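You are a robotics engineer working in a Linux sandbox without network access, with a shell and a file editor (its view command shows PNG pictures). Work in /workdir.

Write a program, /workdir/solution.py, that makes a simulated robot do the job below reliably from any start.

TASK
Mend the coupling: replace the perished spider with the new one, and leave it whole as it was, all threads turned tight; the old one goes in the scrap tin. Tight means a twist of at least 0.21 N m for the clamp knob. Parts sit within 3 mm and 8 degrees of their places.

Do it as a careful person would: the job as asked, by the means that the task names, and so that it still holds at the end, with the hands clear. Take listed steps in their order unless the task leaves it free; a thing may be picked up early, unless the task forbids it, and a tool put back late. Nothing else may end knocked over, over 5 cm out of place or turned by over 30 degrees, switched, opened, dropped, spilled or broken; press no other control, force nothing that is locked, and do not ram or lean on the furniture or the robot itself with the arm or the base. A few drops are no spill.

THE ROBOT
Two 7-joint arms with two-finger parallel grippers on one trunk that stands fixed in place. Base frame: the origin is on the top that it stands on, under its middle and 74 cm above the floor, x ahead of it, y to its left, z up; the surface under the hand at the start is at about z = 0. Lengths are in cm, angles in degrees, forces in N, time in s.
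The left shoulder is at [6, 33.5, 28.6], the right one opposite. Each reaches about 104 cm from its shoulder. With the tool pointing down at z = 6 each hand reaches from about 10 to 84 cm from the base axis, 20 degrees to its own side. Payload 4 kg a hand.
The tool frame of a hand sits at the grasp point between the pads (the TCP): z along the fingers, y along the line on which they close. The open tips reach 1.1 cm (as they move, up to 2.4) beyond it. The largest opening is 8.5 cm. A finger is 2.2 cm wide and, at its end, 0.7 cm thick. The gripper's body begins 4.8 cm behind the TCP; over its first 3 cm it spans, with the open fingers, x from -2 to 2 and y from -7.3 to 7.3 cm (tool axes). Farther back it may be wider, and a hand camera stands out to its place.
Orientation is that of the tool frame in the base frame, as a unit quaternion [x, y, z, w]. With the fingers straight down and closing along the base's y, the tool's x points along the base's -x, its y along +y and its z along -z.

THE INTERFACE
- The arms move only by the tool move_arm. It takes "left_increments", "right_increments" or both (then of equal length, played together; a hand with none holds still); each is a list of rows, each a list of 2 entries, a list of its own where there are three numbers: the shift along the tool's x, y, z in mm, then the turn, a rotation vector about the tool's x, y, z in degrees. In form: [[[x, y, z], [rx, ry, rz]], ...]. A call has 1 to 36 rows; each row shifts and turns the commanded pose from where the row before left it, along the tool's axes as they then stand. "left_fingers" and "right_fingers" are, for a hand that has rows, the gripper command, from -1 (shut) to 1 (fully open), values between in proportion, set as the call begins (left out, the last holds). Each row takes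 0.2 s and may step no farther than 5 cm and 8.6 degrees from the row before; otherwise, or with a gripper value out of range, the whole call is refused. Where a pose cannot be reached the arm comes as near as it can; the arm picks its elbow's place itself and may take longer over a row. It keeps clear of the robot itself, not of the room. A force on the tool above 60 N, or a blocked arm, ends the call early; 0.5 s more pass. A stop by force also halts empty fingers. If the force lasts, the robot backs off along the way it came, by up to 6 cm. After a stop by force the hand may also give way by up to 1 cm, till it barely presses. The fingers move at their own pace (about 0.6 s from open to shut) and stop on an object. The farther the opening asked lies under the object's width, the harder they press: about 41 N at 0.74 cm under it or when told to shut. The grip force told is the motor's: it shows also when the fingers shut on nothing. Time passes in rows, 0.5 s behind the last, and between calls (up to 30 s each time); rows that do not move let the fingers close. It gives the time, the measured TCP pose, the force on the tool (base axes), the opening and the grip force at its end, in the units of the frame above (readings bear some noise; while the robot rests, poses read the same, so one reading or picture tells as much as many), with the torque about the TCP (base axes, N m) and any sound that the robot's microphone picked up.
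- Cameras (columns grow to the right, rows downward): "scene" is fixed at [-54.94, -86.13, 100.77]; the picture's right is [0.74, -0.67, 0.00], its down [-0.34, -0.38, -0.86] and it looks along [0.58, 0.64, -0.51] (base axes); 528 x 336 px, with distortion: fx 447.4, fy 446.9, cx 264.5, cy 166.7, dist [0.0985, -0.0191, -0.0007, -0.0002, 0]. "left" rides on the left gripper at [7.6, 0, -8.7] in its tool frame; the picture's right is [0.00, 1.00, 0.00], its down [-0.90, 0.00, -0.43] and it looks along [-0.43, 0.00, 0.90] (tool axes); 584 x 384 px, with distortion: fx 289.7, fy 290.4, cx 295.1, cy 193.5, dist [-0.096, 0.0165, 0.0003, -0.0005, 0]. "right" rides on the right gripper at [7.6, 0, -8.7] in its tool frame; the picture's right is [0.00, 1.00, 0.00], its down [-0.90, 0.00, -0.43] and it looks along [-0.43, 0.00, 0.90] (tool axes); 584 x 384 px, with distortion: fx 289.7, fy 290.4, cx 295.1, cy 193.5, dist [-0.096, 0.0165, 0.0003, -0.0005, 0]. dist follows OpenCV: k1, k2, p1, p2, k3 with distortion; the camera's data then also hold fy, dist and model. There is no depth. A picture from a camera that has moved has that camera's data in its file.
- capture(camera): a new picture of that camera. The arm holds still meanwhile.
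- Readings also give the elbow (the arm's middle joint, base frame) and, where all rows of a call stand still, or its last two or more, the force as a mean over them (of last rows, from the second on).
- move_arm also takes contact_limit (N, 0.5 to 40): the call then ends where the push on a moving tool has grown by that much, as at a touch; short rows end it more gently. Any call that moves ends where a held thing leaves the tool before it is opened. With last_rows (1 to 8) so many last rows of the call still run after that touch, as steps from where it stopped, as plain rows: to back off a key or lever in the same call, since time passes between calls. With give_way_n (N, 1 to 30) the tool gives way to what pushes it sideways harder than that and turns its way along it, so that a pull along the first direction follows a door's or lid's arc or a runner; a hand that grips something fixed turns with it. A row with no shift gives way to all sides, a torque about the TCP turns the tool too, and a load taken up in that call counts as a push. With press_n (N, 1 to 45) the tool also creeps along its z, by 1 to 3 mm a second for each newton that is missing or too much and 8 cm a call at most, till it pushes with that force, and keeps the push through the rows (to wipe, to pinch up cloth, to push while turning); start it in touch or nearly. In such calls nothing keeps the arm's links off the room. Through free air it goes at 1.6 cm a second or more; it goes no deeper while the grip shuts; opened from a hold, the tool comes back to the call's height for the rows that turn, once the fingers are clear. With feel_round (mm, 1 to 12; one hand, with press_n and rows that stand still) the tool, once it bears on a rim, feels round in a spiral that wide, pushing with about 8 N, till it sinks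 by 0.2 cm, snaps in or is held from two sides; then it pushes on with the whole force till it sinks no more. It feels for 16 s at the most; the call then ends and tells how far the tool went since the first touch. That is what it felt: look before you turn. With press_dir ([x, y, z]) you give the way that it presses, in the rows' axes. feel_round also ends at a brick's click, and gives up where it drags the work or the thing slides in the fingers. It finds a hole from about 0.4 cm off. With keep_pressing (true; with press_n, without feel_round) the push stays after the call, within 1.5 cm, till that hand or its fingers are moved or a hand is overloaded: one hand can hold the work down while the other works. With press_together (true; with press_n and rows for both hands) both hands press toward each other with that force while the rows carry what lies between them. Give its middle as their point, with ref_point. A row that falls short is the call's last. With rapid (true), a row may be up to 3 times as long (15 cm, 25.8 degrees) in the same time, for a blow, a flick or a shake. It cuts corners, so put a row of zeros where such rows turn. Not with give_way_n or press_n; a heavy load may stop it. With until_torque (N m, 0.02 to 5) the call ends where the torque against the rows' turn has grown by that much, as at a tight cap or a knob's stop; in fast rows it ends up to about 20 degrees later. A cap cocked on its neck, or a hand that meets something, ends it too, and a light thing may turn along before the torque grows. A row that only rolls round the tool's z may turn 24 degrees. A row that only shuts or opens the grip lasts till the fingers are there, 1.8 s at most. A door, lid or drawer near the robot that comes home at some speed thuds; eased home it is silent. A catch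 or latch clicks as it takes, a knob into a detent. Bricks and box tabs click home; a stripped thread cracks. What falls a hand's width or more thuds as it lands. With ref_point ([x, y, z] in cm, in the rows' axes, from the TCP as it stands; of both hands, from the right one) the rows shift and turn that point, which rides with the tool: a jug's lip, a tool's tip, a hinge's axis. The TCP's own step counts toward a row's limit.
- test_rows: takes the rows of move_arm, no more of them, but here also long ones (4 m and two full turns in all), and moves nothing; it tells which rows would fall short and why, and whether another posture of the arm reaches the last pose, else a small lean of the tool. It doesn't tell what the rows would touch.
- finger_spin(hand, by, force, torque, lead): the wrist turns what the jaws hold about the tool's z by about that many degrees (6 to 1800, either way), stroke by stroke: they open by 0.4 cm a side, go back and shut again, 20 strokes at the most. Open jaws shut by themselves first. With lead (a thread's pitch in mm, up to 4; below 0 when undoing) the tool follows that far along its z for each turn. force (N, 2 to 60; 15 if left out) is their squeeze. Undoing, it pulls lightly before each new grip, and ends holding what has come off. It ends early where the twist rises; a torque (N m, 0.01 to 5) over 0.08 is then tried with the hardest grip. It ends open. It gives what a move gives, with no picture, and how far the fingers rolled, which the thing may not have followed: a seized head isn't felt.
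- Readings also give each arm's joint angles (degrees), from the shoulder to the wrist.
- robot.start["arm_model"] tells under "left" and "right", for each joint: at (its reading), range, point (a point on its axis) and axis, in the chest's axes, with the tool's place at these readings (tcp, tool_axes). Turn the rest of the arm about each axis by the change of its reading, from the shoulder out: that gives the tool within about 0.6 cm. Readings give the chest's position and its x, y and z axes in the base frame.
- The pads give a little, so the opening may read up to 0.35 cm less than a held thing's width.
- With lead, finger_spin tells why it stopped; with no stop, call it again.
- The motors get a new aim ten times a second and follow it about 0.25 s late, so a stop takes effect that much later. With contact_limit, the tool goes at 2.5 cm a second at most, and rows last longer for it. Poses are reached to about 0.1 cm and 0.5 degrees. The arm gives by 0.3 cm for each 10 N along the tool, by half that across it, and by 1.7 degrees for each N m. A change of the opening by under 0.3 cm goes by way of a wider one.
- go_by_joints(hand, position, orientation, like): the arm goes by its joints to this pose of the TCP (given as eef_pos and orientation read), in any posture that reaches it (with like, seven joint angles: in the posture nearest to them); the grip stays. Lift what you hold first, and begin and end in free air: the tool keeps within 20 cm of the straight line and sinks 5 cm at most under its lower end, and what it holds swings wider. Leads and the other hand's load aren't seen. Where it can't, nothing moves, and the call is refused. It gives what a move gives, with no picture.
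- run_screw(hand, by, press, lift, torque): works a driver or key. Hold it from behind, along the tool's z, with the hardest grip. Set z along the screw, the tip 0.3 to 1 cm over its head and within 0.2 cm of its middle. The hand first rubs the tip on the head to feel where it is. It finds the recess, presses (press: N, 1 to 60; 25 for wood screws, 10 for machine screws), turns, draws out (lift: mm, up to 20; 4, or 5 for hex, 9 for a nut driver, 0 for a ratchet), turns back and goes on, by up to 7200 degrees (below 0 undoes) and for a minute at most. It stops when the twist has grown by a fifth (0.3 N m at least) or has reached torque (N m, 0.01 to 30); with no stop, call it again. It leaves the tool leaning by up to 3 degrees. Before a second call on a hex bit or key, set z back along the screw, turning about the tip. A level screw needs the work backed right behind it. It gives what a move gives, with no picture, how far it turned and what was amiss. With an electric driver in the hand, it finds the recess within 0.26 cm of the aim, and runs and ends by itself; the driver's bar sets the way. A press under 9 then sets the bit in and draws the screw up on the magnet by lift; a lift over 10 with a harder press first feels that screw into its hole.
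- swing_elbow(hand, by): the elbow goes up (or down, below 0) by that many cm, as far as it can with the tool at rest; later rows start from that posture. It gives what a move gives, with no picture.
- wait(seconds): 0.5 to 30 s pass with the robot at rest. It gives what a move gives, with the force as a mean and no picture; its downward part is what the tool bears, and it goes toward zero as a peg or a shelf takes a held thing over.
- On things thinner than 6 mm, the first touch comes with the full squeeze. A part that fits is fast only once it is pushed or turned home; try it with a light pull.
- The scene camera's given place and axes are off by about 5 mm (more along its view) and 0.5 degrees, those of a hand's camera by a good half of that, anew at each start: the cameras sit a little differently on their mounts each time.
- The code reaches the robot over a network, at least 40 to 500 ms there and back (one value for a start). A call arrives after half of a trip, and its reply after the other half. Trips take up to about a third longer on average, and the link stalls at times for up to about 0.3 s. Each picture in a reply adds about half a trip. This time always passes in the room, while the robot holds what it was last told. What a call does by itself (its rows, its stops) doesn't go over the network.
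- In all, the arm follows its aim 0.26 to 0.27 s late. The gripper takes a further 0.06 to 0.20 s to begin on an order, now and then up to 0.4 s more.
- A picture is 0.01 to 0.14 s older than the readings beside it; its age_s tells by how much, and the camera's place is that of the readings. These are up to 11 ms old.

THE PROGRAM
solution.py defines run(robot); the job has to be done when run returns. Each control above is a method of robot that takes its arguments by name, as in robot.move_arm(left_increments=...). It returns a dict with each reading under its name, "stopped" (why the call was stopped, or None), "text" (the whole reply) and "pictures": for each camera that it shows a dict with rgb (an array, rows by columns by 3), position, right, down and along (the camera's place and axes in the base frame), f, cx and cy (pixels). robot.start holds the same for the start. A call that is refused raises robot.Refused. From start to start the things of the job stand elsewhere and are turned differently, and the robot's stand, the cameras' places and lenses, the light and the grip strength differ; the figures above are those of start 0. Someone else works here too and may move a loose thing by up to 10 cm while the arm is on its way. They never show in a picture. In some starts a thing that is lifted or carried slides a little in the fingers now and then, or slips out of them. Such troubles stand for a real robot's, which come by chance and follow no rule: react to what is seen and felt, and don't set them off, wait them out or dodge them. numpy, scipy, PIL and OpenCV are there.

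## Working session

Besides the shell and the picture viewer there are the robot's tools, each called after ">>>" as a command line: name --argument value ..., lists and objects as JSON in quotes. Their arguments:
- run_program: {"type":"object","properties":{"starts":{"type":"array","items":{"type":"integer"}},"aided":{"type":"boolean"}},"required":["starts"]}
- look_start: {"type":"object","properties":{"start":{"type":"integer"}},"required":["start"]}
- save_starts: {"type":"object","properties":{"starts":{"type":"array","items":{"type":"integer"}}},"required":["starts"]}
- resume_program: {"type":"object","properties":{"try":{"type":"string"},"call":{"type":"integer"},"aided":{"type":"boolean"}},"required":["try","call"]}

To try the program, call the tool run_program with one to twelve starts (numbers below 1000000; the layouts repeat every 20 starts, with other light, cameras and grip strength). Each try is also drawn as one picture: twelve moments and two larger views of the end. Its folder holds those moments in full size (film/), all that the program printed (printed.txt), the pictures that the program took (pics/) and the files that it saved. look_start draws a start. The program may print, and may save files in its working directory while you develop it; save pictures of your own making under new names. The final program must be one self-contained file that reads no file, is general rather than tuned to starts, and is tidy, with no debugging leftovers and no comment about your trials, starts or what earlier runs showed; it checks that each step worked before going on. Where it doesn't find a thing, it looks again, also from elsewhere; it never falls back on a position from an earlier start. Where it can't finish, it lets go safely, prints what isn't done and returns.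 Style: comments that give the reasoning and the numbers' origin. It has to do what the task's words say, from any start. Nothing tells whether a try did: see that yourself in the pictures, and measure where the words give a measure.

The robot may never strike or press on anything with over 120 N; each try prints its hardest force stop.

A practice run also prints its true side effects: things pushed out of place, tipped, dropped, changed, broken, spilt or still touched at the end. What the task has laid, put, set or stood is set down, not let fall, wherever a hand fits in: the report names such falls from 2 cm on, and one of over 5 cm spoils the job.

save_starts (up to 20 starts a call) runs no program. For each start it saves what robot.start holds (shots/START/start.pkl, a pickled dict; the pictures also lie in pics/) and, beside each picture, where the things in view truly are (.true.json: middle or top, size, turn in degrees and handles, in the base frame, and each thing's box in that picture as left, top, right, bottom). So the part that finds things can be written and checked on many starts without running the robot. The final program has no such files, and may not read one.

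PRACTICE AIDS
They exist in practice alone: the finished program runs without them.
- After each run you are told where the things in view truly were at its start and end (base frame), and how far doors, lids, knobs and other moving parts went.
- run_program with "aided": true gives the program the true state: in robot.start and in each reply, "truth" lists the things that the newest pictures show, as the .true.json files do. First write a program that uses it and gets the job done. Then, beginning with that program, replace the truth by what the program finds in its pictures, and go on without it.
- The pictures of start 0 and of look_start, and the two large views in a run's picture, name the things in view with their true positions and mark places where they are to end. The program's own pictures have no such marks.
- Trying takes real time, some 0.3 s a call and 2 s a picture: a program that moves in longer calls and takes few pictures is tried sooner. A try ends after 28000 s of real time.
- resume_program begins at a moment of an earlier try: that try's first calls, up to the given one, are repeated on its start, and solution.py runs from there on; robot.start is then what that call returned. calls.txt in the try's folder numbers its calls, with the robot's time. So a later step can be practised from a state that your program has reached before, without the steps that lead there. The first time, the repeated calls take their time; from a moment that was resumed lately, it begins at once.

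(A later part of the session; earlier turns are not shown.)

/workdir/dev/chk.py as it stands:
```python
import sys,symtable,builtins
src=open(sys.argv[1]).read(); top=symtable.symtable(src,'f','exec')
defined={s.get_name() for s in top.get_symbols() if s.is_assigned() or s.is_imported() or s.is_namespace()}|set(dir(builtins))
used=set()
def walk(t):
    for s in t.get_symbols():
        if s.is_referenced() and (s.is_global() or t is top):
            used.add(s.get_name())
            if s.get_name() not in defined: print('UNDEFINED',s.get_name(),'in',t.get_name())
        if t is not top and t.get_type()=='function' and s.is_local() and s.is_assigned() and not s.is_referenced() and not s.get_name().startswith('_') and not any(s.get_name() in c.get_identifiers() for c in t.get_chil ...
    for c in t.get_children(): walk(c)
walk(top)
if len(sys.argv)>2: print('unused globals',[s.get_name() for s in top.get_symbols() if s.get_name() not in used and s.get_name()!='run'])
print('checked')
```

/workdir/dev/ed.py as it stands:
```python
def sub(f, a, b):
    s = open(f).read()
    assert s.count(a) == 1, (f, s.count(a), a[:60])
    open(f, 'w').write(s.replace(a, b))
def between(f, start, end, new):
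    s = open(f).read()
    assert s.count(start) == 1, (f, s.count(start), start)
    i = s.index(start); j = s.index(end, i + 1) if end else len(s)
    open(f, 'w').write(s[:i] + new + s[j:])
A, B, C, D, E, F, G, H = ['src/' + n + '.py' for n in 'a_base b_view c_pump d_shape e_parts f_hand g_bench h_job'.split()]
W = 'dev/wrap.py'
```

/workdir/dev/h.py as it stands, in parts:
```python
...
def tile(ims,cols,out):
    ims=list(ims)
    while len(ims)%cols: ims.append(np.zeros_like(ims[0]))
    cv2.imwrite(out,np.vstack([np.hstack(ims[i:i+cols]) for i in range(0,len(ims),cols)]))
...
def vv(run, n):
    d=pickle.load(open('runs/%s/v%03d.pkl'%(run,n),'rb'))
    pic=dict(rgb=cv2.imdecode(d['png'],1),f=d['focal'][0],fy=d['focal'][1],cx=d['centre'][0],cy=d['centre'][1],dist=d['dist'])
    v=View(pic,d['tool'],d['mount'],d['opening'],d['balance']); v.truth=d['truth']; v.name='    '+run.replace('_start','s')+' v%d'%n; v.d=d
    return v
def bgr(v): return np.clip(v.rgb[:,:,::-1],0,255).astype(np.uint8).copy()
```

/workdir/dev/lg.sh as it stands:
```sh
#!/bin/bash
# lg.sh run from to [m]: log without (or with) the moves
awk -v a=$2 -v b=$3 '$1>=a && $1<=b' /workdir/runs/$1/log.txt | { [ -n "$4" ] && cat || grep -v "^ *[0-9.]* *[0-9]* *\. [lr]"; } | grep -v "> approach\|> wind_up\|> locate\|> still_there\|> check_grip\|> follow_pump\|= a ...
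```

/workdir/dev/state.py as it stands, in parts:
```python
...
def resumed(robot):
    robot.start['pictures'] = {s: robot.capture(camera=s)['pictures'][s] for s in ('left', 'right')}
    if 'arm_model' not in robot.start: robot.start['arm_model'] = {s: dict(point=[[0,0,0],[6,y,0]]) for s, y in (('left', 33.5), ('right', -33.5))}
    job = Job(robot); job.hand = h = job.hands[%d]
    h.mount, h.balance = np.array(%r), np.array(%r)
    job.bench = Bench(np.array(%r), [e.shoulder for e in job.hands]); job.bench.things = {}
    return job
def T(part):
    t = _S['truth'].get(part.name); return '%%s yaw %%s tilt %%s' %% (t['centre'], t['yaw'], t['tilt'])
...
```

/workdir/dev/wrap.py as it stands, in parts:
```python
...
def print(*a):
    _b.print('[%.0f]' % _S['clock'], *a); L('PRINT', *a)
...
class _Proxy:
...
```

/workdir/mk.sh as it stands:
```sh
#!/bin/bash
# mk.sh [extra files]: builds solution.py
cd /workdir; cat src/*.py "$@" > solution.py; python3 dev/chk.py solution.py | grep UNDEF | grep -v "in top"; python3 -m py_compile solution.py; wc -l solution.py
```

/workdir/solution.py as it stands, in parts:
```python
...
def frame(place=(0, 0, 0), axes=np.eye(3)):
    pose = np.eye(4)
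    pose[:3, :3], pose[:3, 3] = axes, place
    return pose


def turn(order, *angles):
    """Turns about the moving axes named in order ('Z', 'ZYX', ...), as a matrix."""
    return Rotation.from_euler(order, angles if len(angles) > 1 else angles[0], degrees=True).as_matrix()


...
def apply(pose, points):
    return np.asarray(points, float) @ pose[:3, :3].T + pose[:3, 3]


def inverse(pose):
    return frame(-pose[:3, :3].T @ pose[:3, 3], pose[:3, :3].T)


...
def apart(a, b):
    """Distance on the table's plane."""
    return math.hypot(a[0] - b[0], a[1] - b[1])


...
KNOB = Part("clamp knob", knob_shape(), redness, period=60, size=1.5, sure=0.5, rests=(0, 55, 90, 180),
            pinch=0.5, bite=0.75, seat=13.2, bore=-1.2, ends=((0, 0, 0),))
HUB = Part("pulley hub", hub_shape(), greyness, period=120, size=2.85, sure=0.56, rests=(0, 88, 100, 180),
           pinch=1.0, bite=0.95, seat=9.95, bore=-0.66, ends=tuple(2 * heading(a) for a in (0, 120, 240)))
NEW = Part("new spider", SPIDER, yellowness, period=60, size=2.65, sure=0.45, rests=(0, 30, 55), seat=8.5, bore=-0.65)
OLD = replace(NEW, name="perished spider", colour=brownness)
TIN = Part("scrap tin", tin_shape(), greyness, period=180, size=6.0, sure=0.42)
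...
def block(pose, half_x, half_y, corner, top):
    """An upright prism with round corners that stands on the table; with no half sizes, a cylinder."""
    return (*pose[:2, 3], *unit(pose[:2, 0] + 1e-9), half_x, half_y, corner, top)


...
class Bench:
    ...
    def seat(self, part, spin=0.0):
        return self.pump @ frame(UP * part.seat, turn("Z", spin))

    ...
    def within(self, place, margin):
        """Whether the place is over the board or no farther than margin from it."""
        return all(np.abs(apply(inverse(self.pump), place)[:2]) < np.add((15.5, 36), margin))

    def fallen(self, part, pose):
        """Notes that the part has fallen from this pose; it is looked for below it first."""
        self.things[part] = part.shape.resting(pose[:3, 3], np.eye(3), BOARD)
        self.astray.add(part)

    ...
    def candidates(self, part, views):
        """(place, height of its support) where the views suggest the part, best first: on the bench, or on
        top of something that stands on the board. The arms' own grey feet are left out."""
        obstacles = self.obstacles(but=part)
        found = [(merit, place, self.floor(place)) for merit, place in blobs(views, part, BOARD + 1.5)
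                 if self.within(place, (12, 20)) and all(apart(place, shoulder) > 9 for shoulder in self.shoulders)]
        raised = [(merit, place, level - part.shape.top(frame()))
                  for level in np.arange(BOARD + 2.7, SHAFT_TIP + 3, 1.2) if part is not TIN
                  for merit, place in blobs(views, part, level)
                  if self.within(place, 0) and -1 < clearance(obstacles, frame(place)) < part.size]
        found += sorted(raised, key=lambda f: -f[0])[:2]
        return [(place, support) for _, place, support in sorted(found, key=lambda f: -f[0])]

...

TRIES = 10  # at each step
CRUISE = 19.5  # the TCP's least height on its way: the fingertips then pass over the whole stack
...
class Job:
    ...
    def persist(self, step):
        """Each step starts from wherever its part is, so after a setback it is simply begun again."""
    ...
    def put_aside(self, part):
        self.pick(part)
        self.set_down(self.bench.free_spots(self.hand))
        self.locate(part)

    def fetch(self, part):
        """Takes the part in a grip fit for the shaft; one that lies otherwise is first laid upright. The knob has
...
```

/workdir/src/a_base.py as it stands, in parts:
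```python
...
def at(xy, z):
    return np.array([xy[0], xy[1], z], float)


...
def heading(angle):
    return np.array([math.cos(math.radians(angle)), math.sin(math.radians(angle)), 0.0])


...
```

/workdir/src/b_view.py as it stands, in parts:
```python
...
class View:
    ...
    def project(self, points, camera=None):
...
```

>>> run_program --starts '[8,3,14]' --aided true

```text
start 8: the program ran to its end; ended at 3200 s after 887 calls; force stops 0; side effects: none; picture: runs/025_start8/film.png
truly, at the start (base frame, cm): new spider middle [28.5, -38.2, 2.1], turned 76.0 degrees; pulley hub middle [34.5, -26.0, 11.3], turned -90.0 degrees; clamp knob middle [34.5, -26.0, 14.6], turned -90.0 degrees; perished spider middle [34.5, -26.0, 9.9], turned -90.0 degrees; cpl scrap top [38.5, -51.1, 1.8], turned 19.0 degrees; scrap tin middle [38.5, -51.1, 2.8], turned 19.0 degrees; oil pump middle [34.5, -26.0, 7.8], turned -90.0 degrees; coupling leaflet middle [61.9, -29.5, 13.3], turned -91.0 degrees; lid middle [67.5, -63.0, 17.3], turned -90.0 degrees; coupling board middle [34.5, -26.0, 1.3], turned -90.0 degrees
truly, at the end (base frame, cm): new spider middle [28.5, -38.2, 2.1], turned 76.0 degrees; pulley hub middle [5.8, 8.1, 2.6], turned -177.0 degrees; clamp knob middle [24.5, -12.0, 2.6], turned -119.0 degrees; perished spider middle [34.5, -26.1, 9.9], turned -90.0 degrees; cpl scrap top [38.5, -51.1, 1.8], turned 19.0 degrees; oil pump middle [34.5, -26.1, 7.8], turned -90.0 degrees; coupling board middle [34.5, -26.0, 1.3], turned -90.0 degrees; flask cup middle [66.5, 32.0, 23.2], turned -90.0 degrees; coupling leaflet middle [61.9, -29.5, 13.3], turned -91.0 degrees; vacuum flask middle [66.5, 32.0, 12.7], turned -90.0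 degrees; scrap tin middle [38.5, -51.1, 2.8], turned 19.0 degrees; enamel mug middle [62.5, 21.0, 4.0], turned -140.0 degrees
[234] DROP clamp knob from [ 24.4 -12.    9.3] lean 0
[238] Trying again: the clamp knob has left the fingers.
[247]   lies  TRUE [24.5, -11.9, 2.6] yaw -116.0 tilt 0 seen [ 24.47 -11.92   2.6 ] yaw 3.5 tilt 0.0
[308] DROP pulley hub from [ 41.9 -10.6  20.6] lean 23
[313] Trying again: the pulley hub has left the fingers.
[610]   lies  TRUE [5.8, 8.1, 2.6] yaw -177.0 tilt 74 seen NO
[610] Trying again: the pulley hub is not in sight.
[888] Trying again: the pulley hub is not in sight.
[1175] Trying again: the pulley hub is not in sight.
[1581] Trying again: the pulley hub is not in sight.
[1891] Trying again: the pulley hub is not in sight.
[2180] Trying again: the pulley hub is not in sight.
[2513] Trying again: the pulley hub is not in sight.
[2768] Trying again: the pulley hub is not in sight.
[3166] Trying again: the pulley hub is not in sight.
[3200] Not done: take off the pulley hub; see how the jaws stand; put the perished spider in the scrap tin; fit the new spider; fit the pulley hub; screw the clamp knob tight; check the scrap tin; bring the hand clear.
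[3200] calls 887 views 229 cpu 3440

start 3: the program ran to its end; ended at 982 s after 466 calls; force stops 0; side effects: none; picture: runs/025_start3/film.png
truly, at the start (base frame, cm): new spider middle [24.0, 6.1, 2.1], turned -30.0 degrees; pulley hub middle [29.5, 29.0, 11.3], turned -90.0 degrees; clamp knob middle [29.5, 29.0, 14.6], turned -90.0 degrees; perished spider middle [29.5, 29.0, 9.9], turned -90.0 degrees; cpl scrap top [38.0, 9.0, 1.8], turned -90.0 degrees; lid middle [62.5, -8.0, 17.3], turned -90.0 degrees; scrap tin middle [38.0, 9.0, 2.8], turned -90.0 degrees; coupling leaflet middle [58.0, 34.8, 13.3], turned -90.0 degrees; spray can middle [62.5, -8.0, 8.9], turned -90.0 degrees; oil pump middle [29.5, 29.0, 7.8], turned -90.0 degrees; coupling board middle [29.5, 29.0, 1.3], turned -90.0 degrees; ear defenders middle [56.5, -24.0, 4.1], turned -110.0 degrees
truly, at the end (base frame, cm): new spider middle [29.6, 28.9, 9.9], turned -30.0 degrees; pulley hub middle [29.5, 29.0, 11.3], turned 150.0 degrees; clamp knob middle [29.5, 28.9, 14.6], turned -49.0 degrees; perished spider middle [38.1, 9.1, 2.5], turned 91.0 degrees; cpl scrap top [38.0, 9.0, 1.8], turned -90.0 degrees; oil pump middle [29.5, 28.9, 7.8], turned -90.0 degrees; coupling board middle [29.5, 29.0, 1.3], turned -90.0 degrees; lid middle [62.5, -8.0, 17.3], turned -90.0 degrees; ear defenders middle [56.5, -24.0, 4.1], turned -110.0 degrees; coupling leaflet middle [58.0, 34.8, 13.3], turned -90.0 degrees; scrap tin middle [38.0, 9.0, 2.8], turned -90.0 degrees; spray can middle [62.5, -8.0, 8.9], turned -90.0 degrees
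[331] DROP perished spider from [35.5 15.  18.6] lean 16
[336] Trying again: the perished spider has left the fingers.
[345]   lies  TRUE [36.0, 20.5, 2.1] yaw 85.0 tilt 180 seen [36.03 20.54  2.11] yaw -5.3 tilt 0.0
[424] DROP new spider from [25.   9.8 18.5] lean 8
[429] Trying again: the new spider has left the fingers.
[439]   lies  TRUE [25.2, 9.8, 3.3] yaw -21.0 tilt 0 seen [25.18  9.79  3.35] yaw 9.0 tilt 0.0
[478] DROP new spider from [25.3 10.4 18.7] lean 1
[482] Trying again: the new spider has left the fingers.
[492]   lies  TRUE [25.3, 10.5, 3.3] yaw -17.0 tilt 0 seen [25.33 10.45  3.32] yaw 13.3 tilt 0.0
[570] DROP pulley hub from [28.  49.2 20.7] lean 1
[575] Trying again: the pulley hub has left the fingers.
[584]   lies  TRUE [27.9, 49.3, 3.5] yaw -52.0 tilt 0 seen [28.   49.28  3.36] yaw 52.1 tilt 0.0
[620] DROP pulley hub from [28.9 41.3 20.4] lean 14
[625] Trying again: the pulley hub has left the fingers.
[634]   lies  TRUE [42.1, 40.9, 3.5] yaw -124.0 tilt 180 seen [42.26 40.86  3.48] yaw 176.8 tilt 180.0
[967] The knob is tightened to 0.39 N m.
[982] The coupling is mended.
[982] calls 466 views 75 cpu 194

start 14: the program ran to its end; ended at 1010 s after 505 calls; force stops 0; side effects: none; picture: runs/025_start14/film.png
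truly, at the start (base frame, cm): new spider middle [21.1, -33.2, 2.1], turned 103.0 degrees; pulley hub middle [29.5, -21.0, 11.3], turned -90.0 degrees; clamp knob middle [29.5, -21.0, 14.6], turned -90.0 degrees; perished spider middle [29.5, -21.0, 9.9], turned -90.0 degrees; cpl scrap top [35.3, -43.9, 1.8], turned 50.0 degrees; lid middle [62.5, -58.0, 17.3], turned -90.0 degrees; spray can middle [62.5, -58.0, 8.9], turned -90.0 degrees; scrap tin middle [35.3, -43.9, 2.8], turned 50.0 degrees; ear defenders middle [56.5, -74.0, 4.1], turned -110.0 degrees; coupling leaflet middle [56.8, -19.9, 13.3], turned -90.0 degrees
truly, at the end (base frame, cm): new spider middle [29.5, -21.0, 9.9], turned 150.0 degrees; pulley hub middle [29.4, -21.0, 11.3], turned -90.0 degrees; clamp knob middle [29.5, -21.0, 14.6], turned 43.0 degrees; perished spider middle [35.3, -44.0, 2.5], turned 75.0 degrees; cpl scrap top [35.3, -43.9, 1.8], turned 50.0 degrees; flask cup middle [61.5, 37.0, 23.2], turned -90.0 degrees; oil pump middle [29.5, -21.0, 7.8], turned -90.0 degrees; coupling board middle [29.5, -21.0, 1.3], turned -90.0 degrees; coupling leaflet middle [56.8, -19.9, 13.3], turned -90.0 degrees; vacuum flask middle [61.5, 37.0, 12.7], turned -90.0 degrees; scrap tin middle [35.3, -43.9, 2.8], turned 50.0 degrees; enamel mug middle [57.5, 26.0, 4.0], turned -140.0 degrees
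[241] DROP clamp knob from [19.7 -7.   9.3] lean 0
[245] Trying again: the clamp knob has left the fingers.
[255]   lies  TRUE [19.8, -7.0, 2.6] yaw -113.0 tilt 0 seen [19.79 -6.99  2.67] yaw 6.6 tilt 0.0
[354] DROP perished spider from [ 32.3 -32.4  18.9] lean 8
[359] Trying again: the perished spider has left the fingers.
[368]   lies  TRUE [31.9, -33.0, 2.1] yaw -121.0 tilt 0 seen [ 31.86 -33.03   2.1 ] yaw 28.2 tilt 0.0
[414] DROP perished spider from [ 33.6 -36.9  18.8] lean 17
[419] Trying again: the perished spider has left the fingers.
[428]   lies  TRUE [27.8, -30.9, 2.5] yaw 48.0 tilt 171 seen [ 27.77 -30.76   2.37] yaw 18.0 tilt 8.7
[503] DROP new spider from [ 23.1 -29.4  18.6] lean 17
[508] Trying again: the new spider has left the fingers.
[517]   lies  TRUE [23.0, -29.4, 2.1] yaw 119.0 tilt 0 seen [ 23.01 -29.4    2.13] yaw 28.5 tilt 0.0
[548] Trying again: the new spider has to be laid in the open first.
[676] DROP clamp knob from [ 28.7 -20.5  18.1] lean 23
[680] Trying again: the clamp knob has left the fingers.
[730]   lies  TRUE [20.8, -24.0, 2.6] yaw -6.0 tilt 180 seen [ 20.8  -24.04   2.6 ] yaw 173.6 tilt 180.0
[995] The knob is tightened to 0.41 N m.
[1010] The coupling is mended.
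[1010] calls 505 views 80 cpu 174
```

```bash
cd /workdir; wc -l solution.py src/*.py | tail -10; ls runs | tail -4; W=150 dev/lg.sh 025_start8 310 612 | grep "< inspect\|< approach\|PRINT" | cut -c1-110 | head -60
```

```text
  1740 solution.py
   100 src/a_base.py
   105 src/b_view.py
    90 src/c_pump.py
   228 src/d_shape.py
   107 src/e_parts.py
   195 src/f_hand.py
   231 src/g_bench.py
   560 src/h_job.py
  3356 total
024_start8
025_start14
025_start3
025_start8
 312.7 170 PRINT Trying again: the pulley hub has left the fingers.
 316.1 172 < approach [42.54 -9.94 19.5 ] lean [ 0. -0.]
 321.1 176 < approach [42.54 -9.94 19.5 ] lean [ 0. -0.]
 321.1 177 < inspect False [42.54 -9.94 3.35] yaw 0.0 tilt 0.0 TRUE [5.8, 8.1, 2.6] yaw -177.0 tilt 74
 354.9 179 < approach [ 34.46 -26.03 38. ] lean [ 0. -0.]
 357.9 182 < approach [ 34.46 -26.03 38. ] lean [ 0. -0.]
 361.6 185 < approach [ 33.47 -26.91 19.5 ] lean [ 0. -0.]
 365.6 188 < approach [ 33.47 -26.91 19.5 ] lean [ 0. -0.]
 365.6 189 < inspect False [42.54 -9.94 3.35] yaw 0.0 tilt 0.0 TRUE [5.8, 8.1, 2.6] yaw -177.0 tilt 74
 398.8 191 < approach [ 35.84 -55.89 19.5 ] lean [ 0. -0.]
 402.7 194 < approach [ 35.84 -55.89 19.5 ] lean [ 0. -0.]
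 402.7 195 < inspect False [42.54 -9.94 3.35] yaw 0.0 tilt 0.0 TRUE [5.8, 8.1, 2.6] yaw -177.0 tilt 74
 437.0 197 < approach [ 41.07 -47.34 19.5 ] lean [ 0. -0.]
 440.9 200 < approach [ 41.07 -47.34 19.5 ] lean [ 0. -0.]
 440.9 201 < inspect False [42.54 -9.94 3.35] yaw 0.0 tilt 0.0 TRUE [5.8, 8.1, 2.6] yaw -177.0 tilt 74
 474.4 203 < approach [ 33.95 -50.19 19.5 ] lean [ 0. -0.]
 478.2 206 < approach [ 33.95 -50.19 19.5 ] lean [ 0. -0.]
 478.2 207 < inspect False [42.54 -9.94 3.35] yaw 0.0 tilt 0.0 TRUE [5.8, 8.1, 2.6] yaw -177.0 tilt 74
 511.3 209 < approach [ 34.48 -51.03 38. ] lean [ 0. -0.]
 514.4 212 < approach [ 34.48 -51.03 38. ] lean [ 0. -0.]
 518.9 215 < approach [34.45 -1.03 38. ] lean [ 0. -0.]
 521.9 218 < approach [34.45 -1.03 38. ] lean [ 0. -0.]
 527.1 221 < approach [ 53.06 -37.49 19.5 ] lean [ 0. -0.]
 531.5 224 < approach [ 58.04 -37.91 27.5 ] lean [ 0. -0.]
 531.5 225 < inspect False [42.54 -9.94 3.35] yaw 0.0 tilt 0.0 TRUE [5.8, 8.1, 2.6] yaw -177.0 tilt 74
 566.0 227 < approach [ 51.87 -34.59 19.5 ] lean [ 0. -0.]
 569.9 230 < approach [ 51.87 -34.59 19.5 ] lean [ 0. -0.]
 569.9 231 < inspect False [42.54 -9.94 3.35] yaw 0.0 tilt 0.0 TRUE [5.8, 8.1, 2.6] yaw -177.0 tilt 74
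 606.0 233 < approach [ 8.16 8.64 19.5 ] lean [ 0. -0.]
 609.9 236 < approach [ 8.16 8.64 19.5 ] lean [ 0. -0.]
 609.9 237 < inspect False [42.54 -9.94 3.35] yaw 0.0 tilt 0.0 TRUE [5.8, 8.1, 2.6] yaw -177.0 tilt 74
 609.9 237 PRINT lies TRUE [5.8, 8.1, 2.6] yaw -177.0 tilt 74 seen NO
 609.9 237 PRINT Trying again: the pulley hub is not in sight.
```

View /workdir/runs/025_start8/film.png

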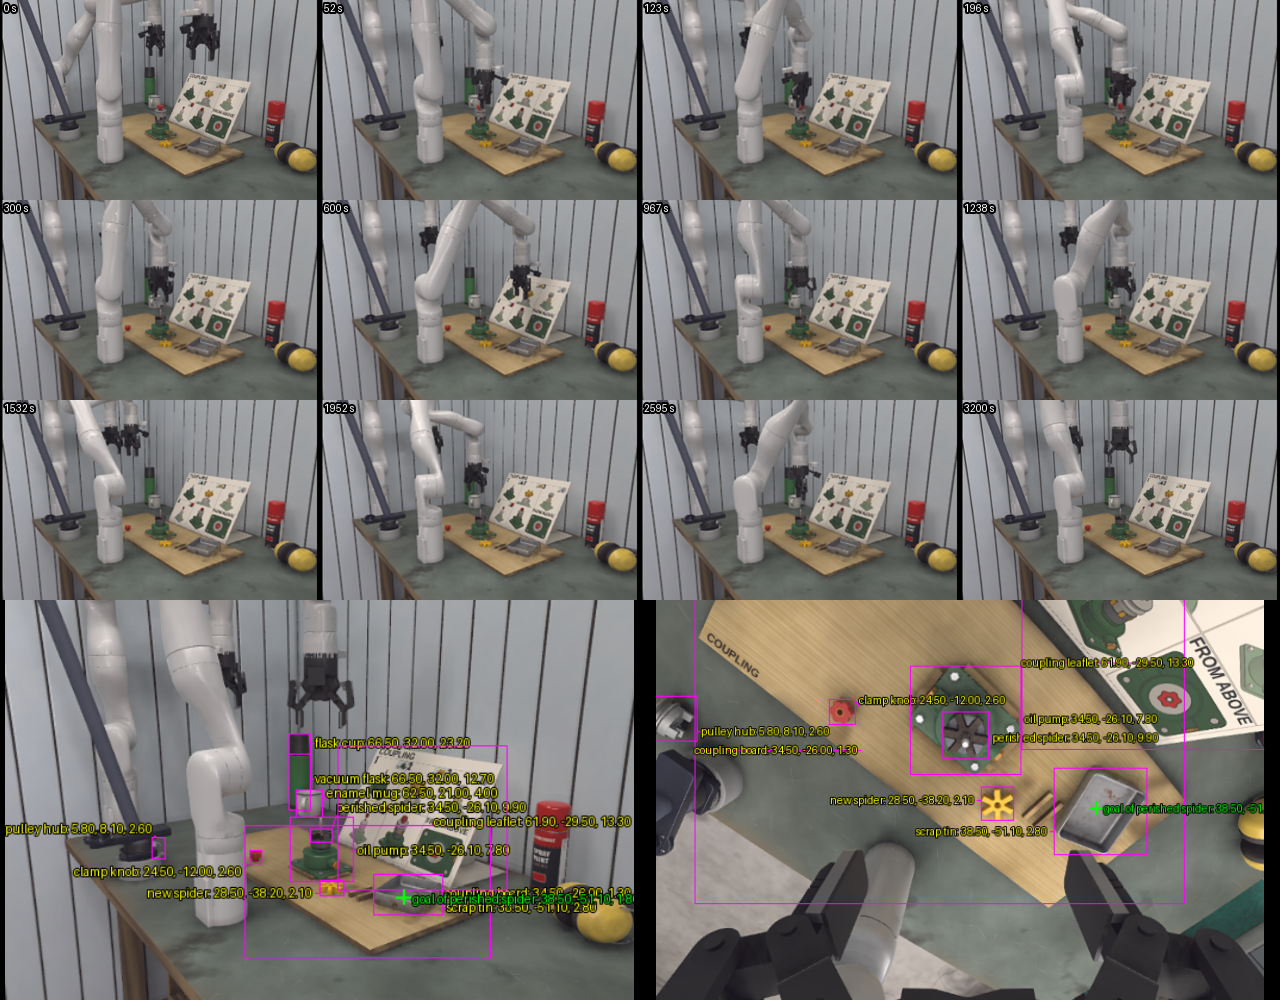

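```bash
cd /workdir; cp -r src tmp/src_0805; cat dev/state.py; cat dev/x4.py | head -30; grep -n "shoulders" src/*.py; sed -n '168,173p' runs/025_start8/calls.txt | cut -c1-150; grep -n "view" runs/025_start8/log.txt | awk '$2+0>300 && $2+0<325' | head
```

```text
# state.py RUN view side: writes dev/st.py, which rebuilds a Job after a resume
import sys,pickle
d=pickle.load(open('runs/%s/v%03d.pkl'%(sys.argv[1],int(sys.argv[2])),'rb')); side=sys.argv[3]
open('dev/st.py','w').write('''
def resumed(robot):
    robot.start['pictures'] = {s: robot.capture(camera=s)['pictures'][s] for s in ('left', 'right')}
    if 'arm_model' not in robot.start: robot.start['arm_model'] = {s: dict(point=[[0,0,0],[6,y,0]]) for s, y in (('left', 33.5), ('right', -33.5))}
    job = Job(robot); job.hand = h = job.hands[%d]
    h.mount, h.balance = np.array(%r), np.array(%r)
    job.bench = Bench(np.array(%r), [e.shoulder for e in job.hands]); job.bench.things = {}
    return job
def T(part):
    t = _S['truth'].get(part.name); return '%%s yaw %%s tilt %%s' %% (t['centre'], t['yaw'], t['tilt'])
'''%(side=='r',d['mount'].tolist(),d['balance'].tolist(),d['pump'].tolist()))
def run(robot):
    robot = _Proxy(robot); job = resumed(robot)
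    for part in (TIN, OLD, NEW, HUB, KNOB): job.persist(lambda: job.locate(part), robot.Refused)
    for part in (OLD, OLD, NEW, HUB, KNOB):
        def step():
            job.locate(part); before = T(part); tin = T(TIN)
            job.slide(part); job.locate(part)
            print(part.name, before, '->', T(part), '| tin', tin, T(TIN))
        job.persist(step, robot.Refused)
src/g_bench.py:30:    def __init__(self, pump, shoulders):
src/g_bench.py:31:        self.pump, self.shoulders = pump, shoulders
src/g_bench.py:79:        blocks += [block(frame(shoulder), 0, 0, 6.5, shoulder[2] + 6) for shoulder in self.shoulders]
src/g_bench.py:94:                 if self.within(place, (12, 20)) and all(apart(place, shoulder) > 9 for shoulder in self.shoulders)]
src/h_job.py:177:        hand.mount, self.bench = mount, Bench(pump, bench.shoulders)
168 310.9 s move_arm
169 311.9 s move_arm
170 312.7 s move_arm
171 312.9 s test_rows
172 316.1 s move_arm
173 317.2 s move_arm
289: 300.1  162       * view 24
290: 300.1  162       = recognise pulley hub 1 views 12 guesses -> [ 34.49 -26.21  17.31] yaw 90.1 tilt 0.5 score 0.72 cpu 1.5
291: 300.1  162       = recognise pulley hub 1 views 12 guesses -> [ 33.15 -26.45  17.17] yaw 158.5 tilt 176.4 score 0.37 cpu 1.7
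308: 312.7  170           > approach 0 a viewpoint
312: 317.2  174           * view 25
314: 317.2  174           > approach 0 a viewpoint
317: 321.1  177           * view 26
318: 321.1  177         = recognise pulley hub 2 views 642 guesses -> [ 55.13 -10.41   2.24] yaw 50.7 tilt 18.0 score 0.34 cpu 16.7
319: 321.1  177         = recognise pulley hub 2 views 642 guesses -> [51.57 -1.57  3.1 ] yaw 85.2 tilt 103.2 score 0.19 cpu 14.4
322: 321.1  177         > approach 0 a viewpoint
```

```bash
cd /workdir; grep -n "\* view" runs/025_start8/log.txt | awk '$2>600 && $2<612'; cat > tmp/t3.py <<'EOF'
exec(open('dev/h.py').read())
import re
ns=[int(l.split()[-1]) for l in open('runs/025_start8/log.txt') if '* view' in l and 600<float(l.split()[0])<612]
ims=[]
for n in ns:
    v=vv('025_start8',n); im=bgr(v)
    for r,z in ((4.5,0),(6,0),(6,10)):
        for q in v.project(np.array([at(r*heading(a),z) for a in range(0,360,10)])): cv2.circle(im,tuple(q.round().astype(int)),1,(0,255,255) if z==0 else (255,0,255),-1)
    ims.append(im)
tile(ims,2,'tmp/o.png')
EOF
python3 tmp/t3.py
```

```text
459: 606.0  234           * view 45
464: 609.9  237           * view 46
1345:2213.9  601           * view 161
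1350:2217.8  604           * view 162
1358:2246.2  607         * view 163
1363:2249.3  610         * view 164
```

View /workdir/tmp/o.png

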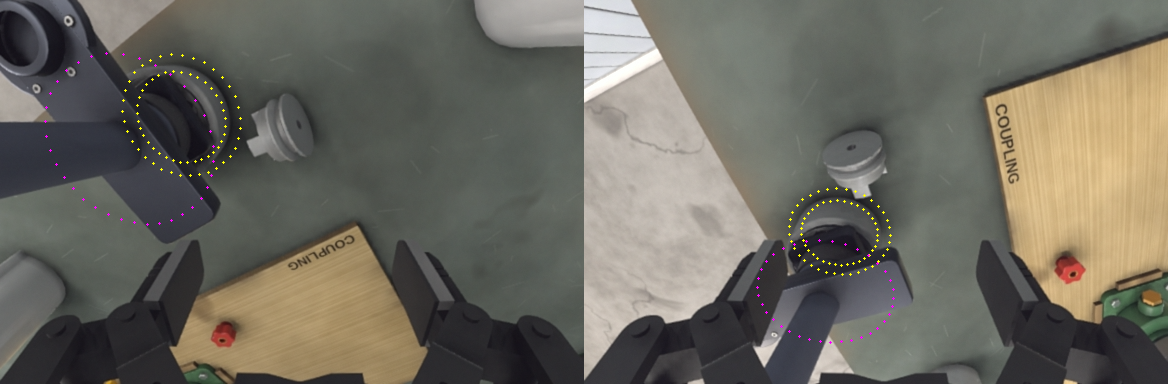

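```bash
cd /workdir; cat > tmp/t3.py <<'EOF'
exec(open('dev/h.py').read())
a,b=vv('025_start8',45),vv('025_start8',46)
def tri(p,q):
    r=least_squares(lambda x:np.r_[a.project(x)-p,b.project(x)-q],[0,0,8.]); return r.x.round(1),round(float(np.abs(r.fun).max()),1)
for p in ((166,241),(213,217)):
    for q in ((328,298),(316,251)): print(p,q,tri(p,q))
print('pole foot',tri((135,148),(236,298)))
EOF
python3 tmp/t3.py
```

```text
(166, 241) (328, 298) (array([ 7.2, -2.7, 10. ]), 0.4)
(166, 241) (316, 251) (array([ 7.5, -3.6,  5.9]), 22.4)
(213, 217) (328, 298) (array([ 7.3,  1.6, 12.1]), 19.1)
(213, 217) (316, 251) (array([7.6, 1.5, 8.9]), 2.4)
pole foot (array([ 0.4,  1.3, 11.4]), 0.7)
```

```bash
cd /workdir; cat > tmp/e.py <<'EOF'
exec(open('dev/ed.py').read())
sub(G, '''        blocks += [block(frame(shoulder), 0, 0, 6.5, shoulder[2] + 6) for shoulder in self.shoulders]
''', '''        # The robot's own columns, and between them its mast: a round foot, a plate, and a pole that leans back.
        blocks += [block(frame(shoulder), 0, 0, 6.5, shoulder[2] + 6) for shoulder in self.shoulders]
        blocks += [block(frame(), *sizes) for sizes in ((0, 0, 5.5, 6), (7, 2.7, 0.5, 11), (0, 0, 2.5, 45))]
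''')
sub(G, '''    def fallen(self, part, pose):''', '''    def at_hand(self, place):
        """Whether a part could have rolled there and be fetched: between the robot and the leaflet, up to 25 cm
        past the board's ends. The robot's own feet, which are as grey as the hub, are left out."""
        x, y, _ = apply(inverse(self.pump), place)
        clear = all(apart(place, foot) > 8 for foot in [*self.shoulders, (0, 0)])
        return place[0] > 0 and x < 22 and abs(y) < 36 + 25 and clear

    def fallen(self, part, pose):''')
sub(G, '''        top of something that stands on the board. The arms' own grey feet are left out."""''', '''        top of something that stands on the board."""''')
sub(G, '''                 if self.within(place, (12, 20)) and all(apart(place, shoulder) > 9 for shoulder in self.shoulders)]''',
       '''                 if self.at_hand(place)]''')
EOF
python3 tmp/e.py; ./mk.sh; awk 'length>120{print FILENAME":"FNR": "length": "$0}' src/*.py
python3 dev/state.py 025_start8 24 r
cat > dev/x5.py <<'EOF'
def run(robot):
    robot = _Proxy(robot); job = resumed(robot); b = job.bench
    b.things = {OLD: b.seat(OLD), KNOB: frame((24.5, -12, 2.6)), NEW: frame((28.5, -38.2, 2.05)), TIN: frame((38.5, -51.1, 2.8), turn('Z', 109))}
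    b.fallen(HUB, frame((42.5, -10, 18)))
    job.steps = lambda: None
    print(job.persist(lambda: job.put_aside(HUB)), T(HUB))
    print(job.persist(lambda: job.fetch(HUB)), T(HUB))
EOF
./mk.sh dev/wrap.py dev/st.py dev/x5.py; sed -i 's/^TRIES = 10/TRIES = 3/' solution.py
```

```text
1625 solution.py
1733 solution.py
```

>>> resume_program --try "025_start8" --call 170 --aided true

```text
start 8: the program ran to its end; ended at 502 s after 68 calls; force stops 0; side effects: cpl hub is still touched; picture: runs/026_start8/film.png
truly, at the start (base frame, cm): new spider middle [28.5, -38.2, 2.1], turned 76.0 degrees; pulley hub middle [34.5, -26.0, 11.3], turned -90.0 degrees; clamp knob middle [34.5, -26.0, 14.6], turned -90.0 degrees; perished spider middle [34.5, -26.0, 9.9], turned -90.0 degrees; cpl scrap top [38.5, -51.1, 1.8], turned 19.0 degrees; scrap tin middle [38.5, -51.1, 2.8], turned 19.0 degrees; oil pump middle [34.5, -26.0, 7.8], turned -90.0 degrees; coupling leaflet middle [61.9, -29.5, 13.3], turned -91.0 degrees; lid middle [67.5, -63.0, 17.3], turned -90.0 degrees; coupling board middle [34.5, -26.0, 1.3], turned -90.0 degrees
truly, at the end (base frame, cm): new spider middle [28.5, -38.2, 2.1], turned 76.0 degrees; pulley hub middle [42.5, -0.1, 6.6], turned 21.0 degrees; clamp knob middle [24.5, -12.0, 2.6], turned -127.0 degrees; perished spider middle [34.5, -26.1, 9.9], turned -90.0 degrees; cpl scrap top [38.5, -51.1, 1.8], turned 19.0 degrees; oil pump middle [34.5, -26.0, 7.8], turned -90.0 degrees; coupling board middle [34.5, -26.0, 1.3], turned -90.0 degrees; enamel mug middle [62.5, 21.0, 4.0], turned -140.0 degrees; coupling leaflet middle [61.9, -29.5, 13.3], turned -91.0 degrees; flask cup middle [66.5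, 32.0, 23.2], turned -90.0 degrees; vacuum flask middle [66.5, 32.0, 12.7], turned -90.0 degrees
[411] True [41.5, -1.3, 4.0] yaw 20.0 tilt 74
[501] True [42.5, -0.1, 6.6] yaw 21.0 tilt 0
```

```bash
cd /workdir; ./mk.sh; cat src/*.py | cmp - solution.py && echo "clean build"; md5sum solution.py; grep -n "^TRIES" solution.py; echo "--- leftovers:"; grep -n -i "truth\|pickle\|open(\|_Proxy\|resumed\|DROP\b\|import time\|sleep" solution.py; echo "--- prints:"; grep -n "print(" solution.py; echo "--- long lines:"; awk 'length>120' solution.py; python3 dev/chk.py solution.py u | grep -v "unused local"; sed -n 1,24p solution.py; tail -12 solution.py
```

```text
1625 solution.py
clean build
e9e3b00bc0fb89d9dad0898e135531cc  solution.py
1070:TRIES = 10  # at each step
--- leftovers:
--- prints:
1112:                print(f"Trying again: {why}.")
1334:                print(f"Making room: {why}.")
1612:                print(f"The knob is tightened to {twists[-1]:.2f} N m.")
1623:            print("Not done: " + "; ".join(name for name, _ in steps[done:]) + ".")
1625:    print("The coupling is mended.")
--- long lines:
UNDEFINED self in top
UNDEFINED pose in top
unused globals []
checked
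"""Mends the pump's jaw coupling.

On the pump's upright shaft sit, from below: a fixed hub, the perished spider, the pulley hub and the clamp
knob. One arm unscrews the knob, lays it and the pulley hub on the board, lays the old spider in the scrap
tin, and builds the stack up again round the new spider.

Everything is found in the pictures of that arm's camera, by fitting the parts' shapes to their edges. The
camera is first calibrated on the pump itself. Each step checks its own result, and begins from wherever its
part then is, so a part that has slipped or been moved is searched for, set upright and taken again.
"""
import itertools
import math
from contextlib import suppress
from dataclasses import dataclass, replace
from functools import cached_property, lru_cache
from typing import Callable

import cv2
import numpy as np
from scipy.optimize import least_squares
from scipy.spatial.transform import Rotation

# ---------------------------------------------------------------- geometry
# Lengths are in cm and angles in degrees. A pose is a 4 x 4 matrix in the base frame.
        return False


def run(robot):
    job = Job(robot)
    steps = job.steps()
    for done, (_, step) in enumerate(steps):
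        if not job.persist(step):
            job.give_up()
            print("Not done: " + "; ".join(name for name, _ in steps[done:]) + ".")
            return
    print("The coupling is mended.")
```

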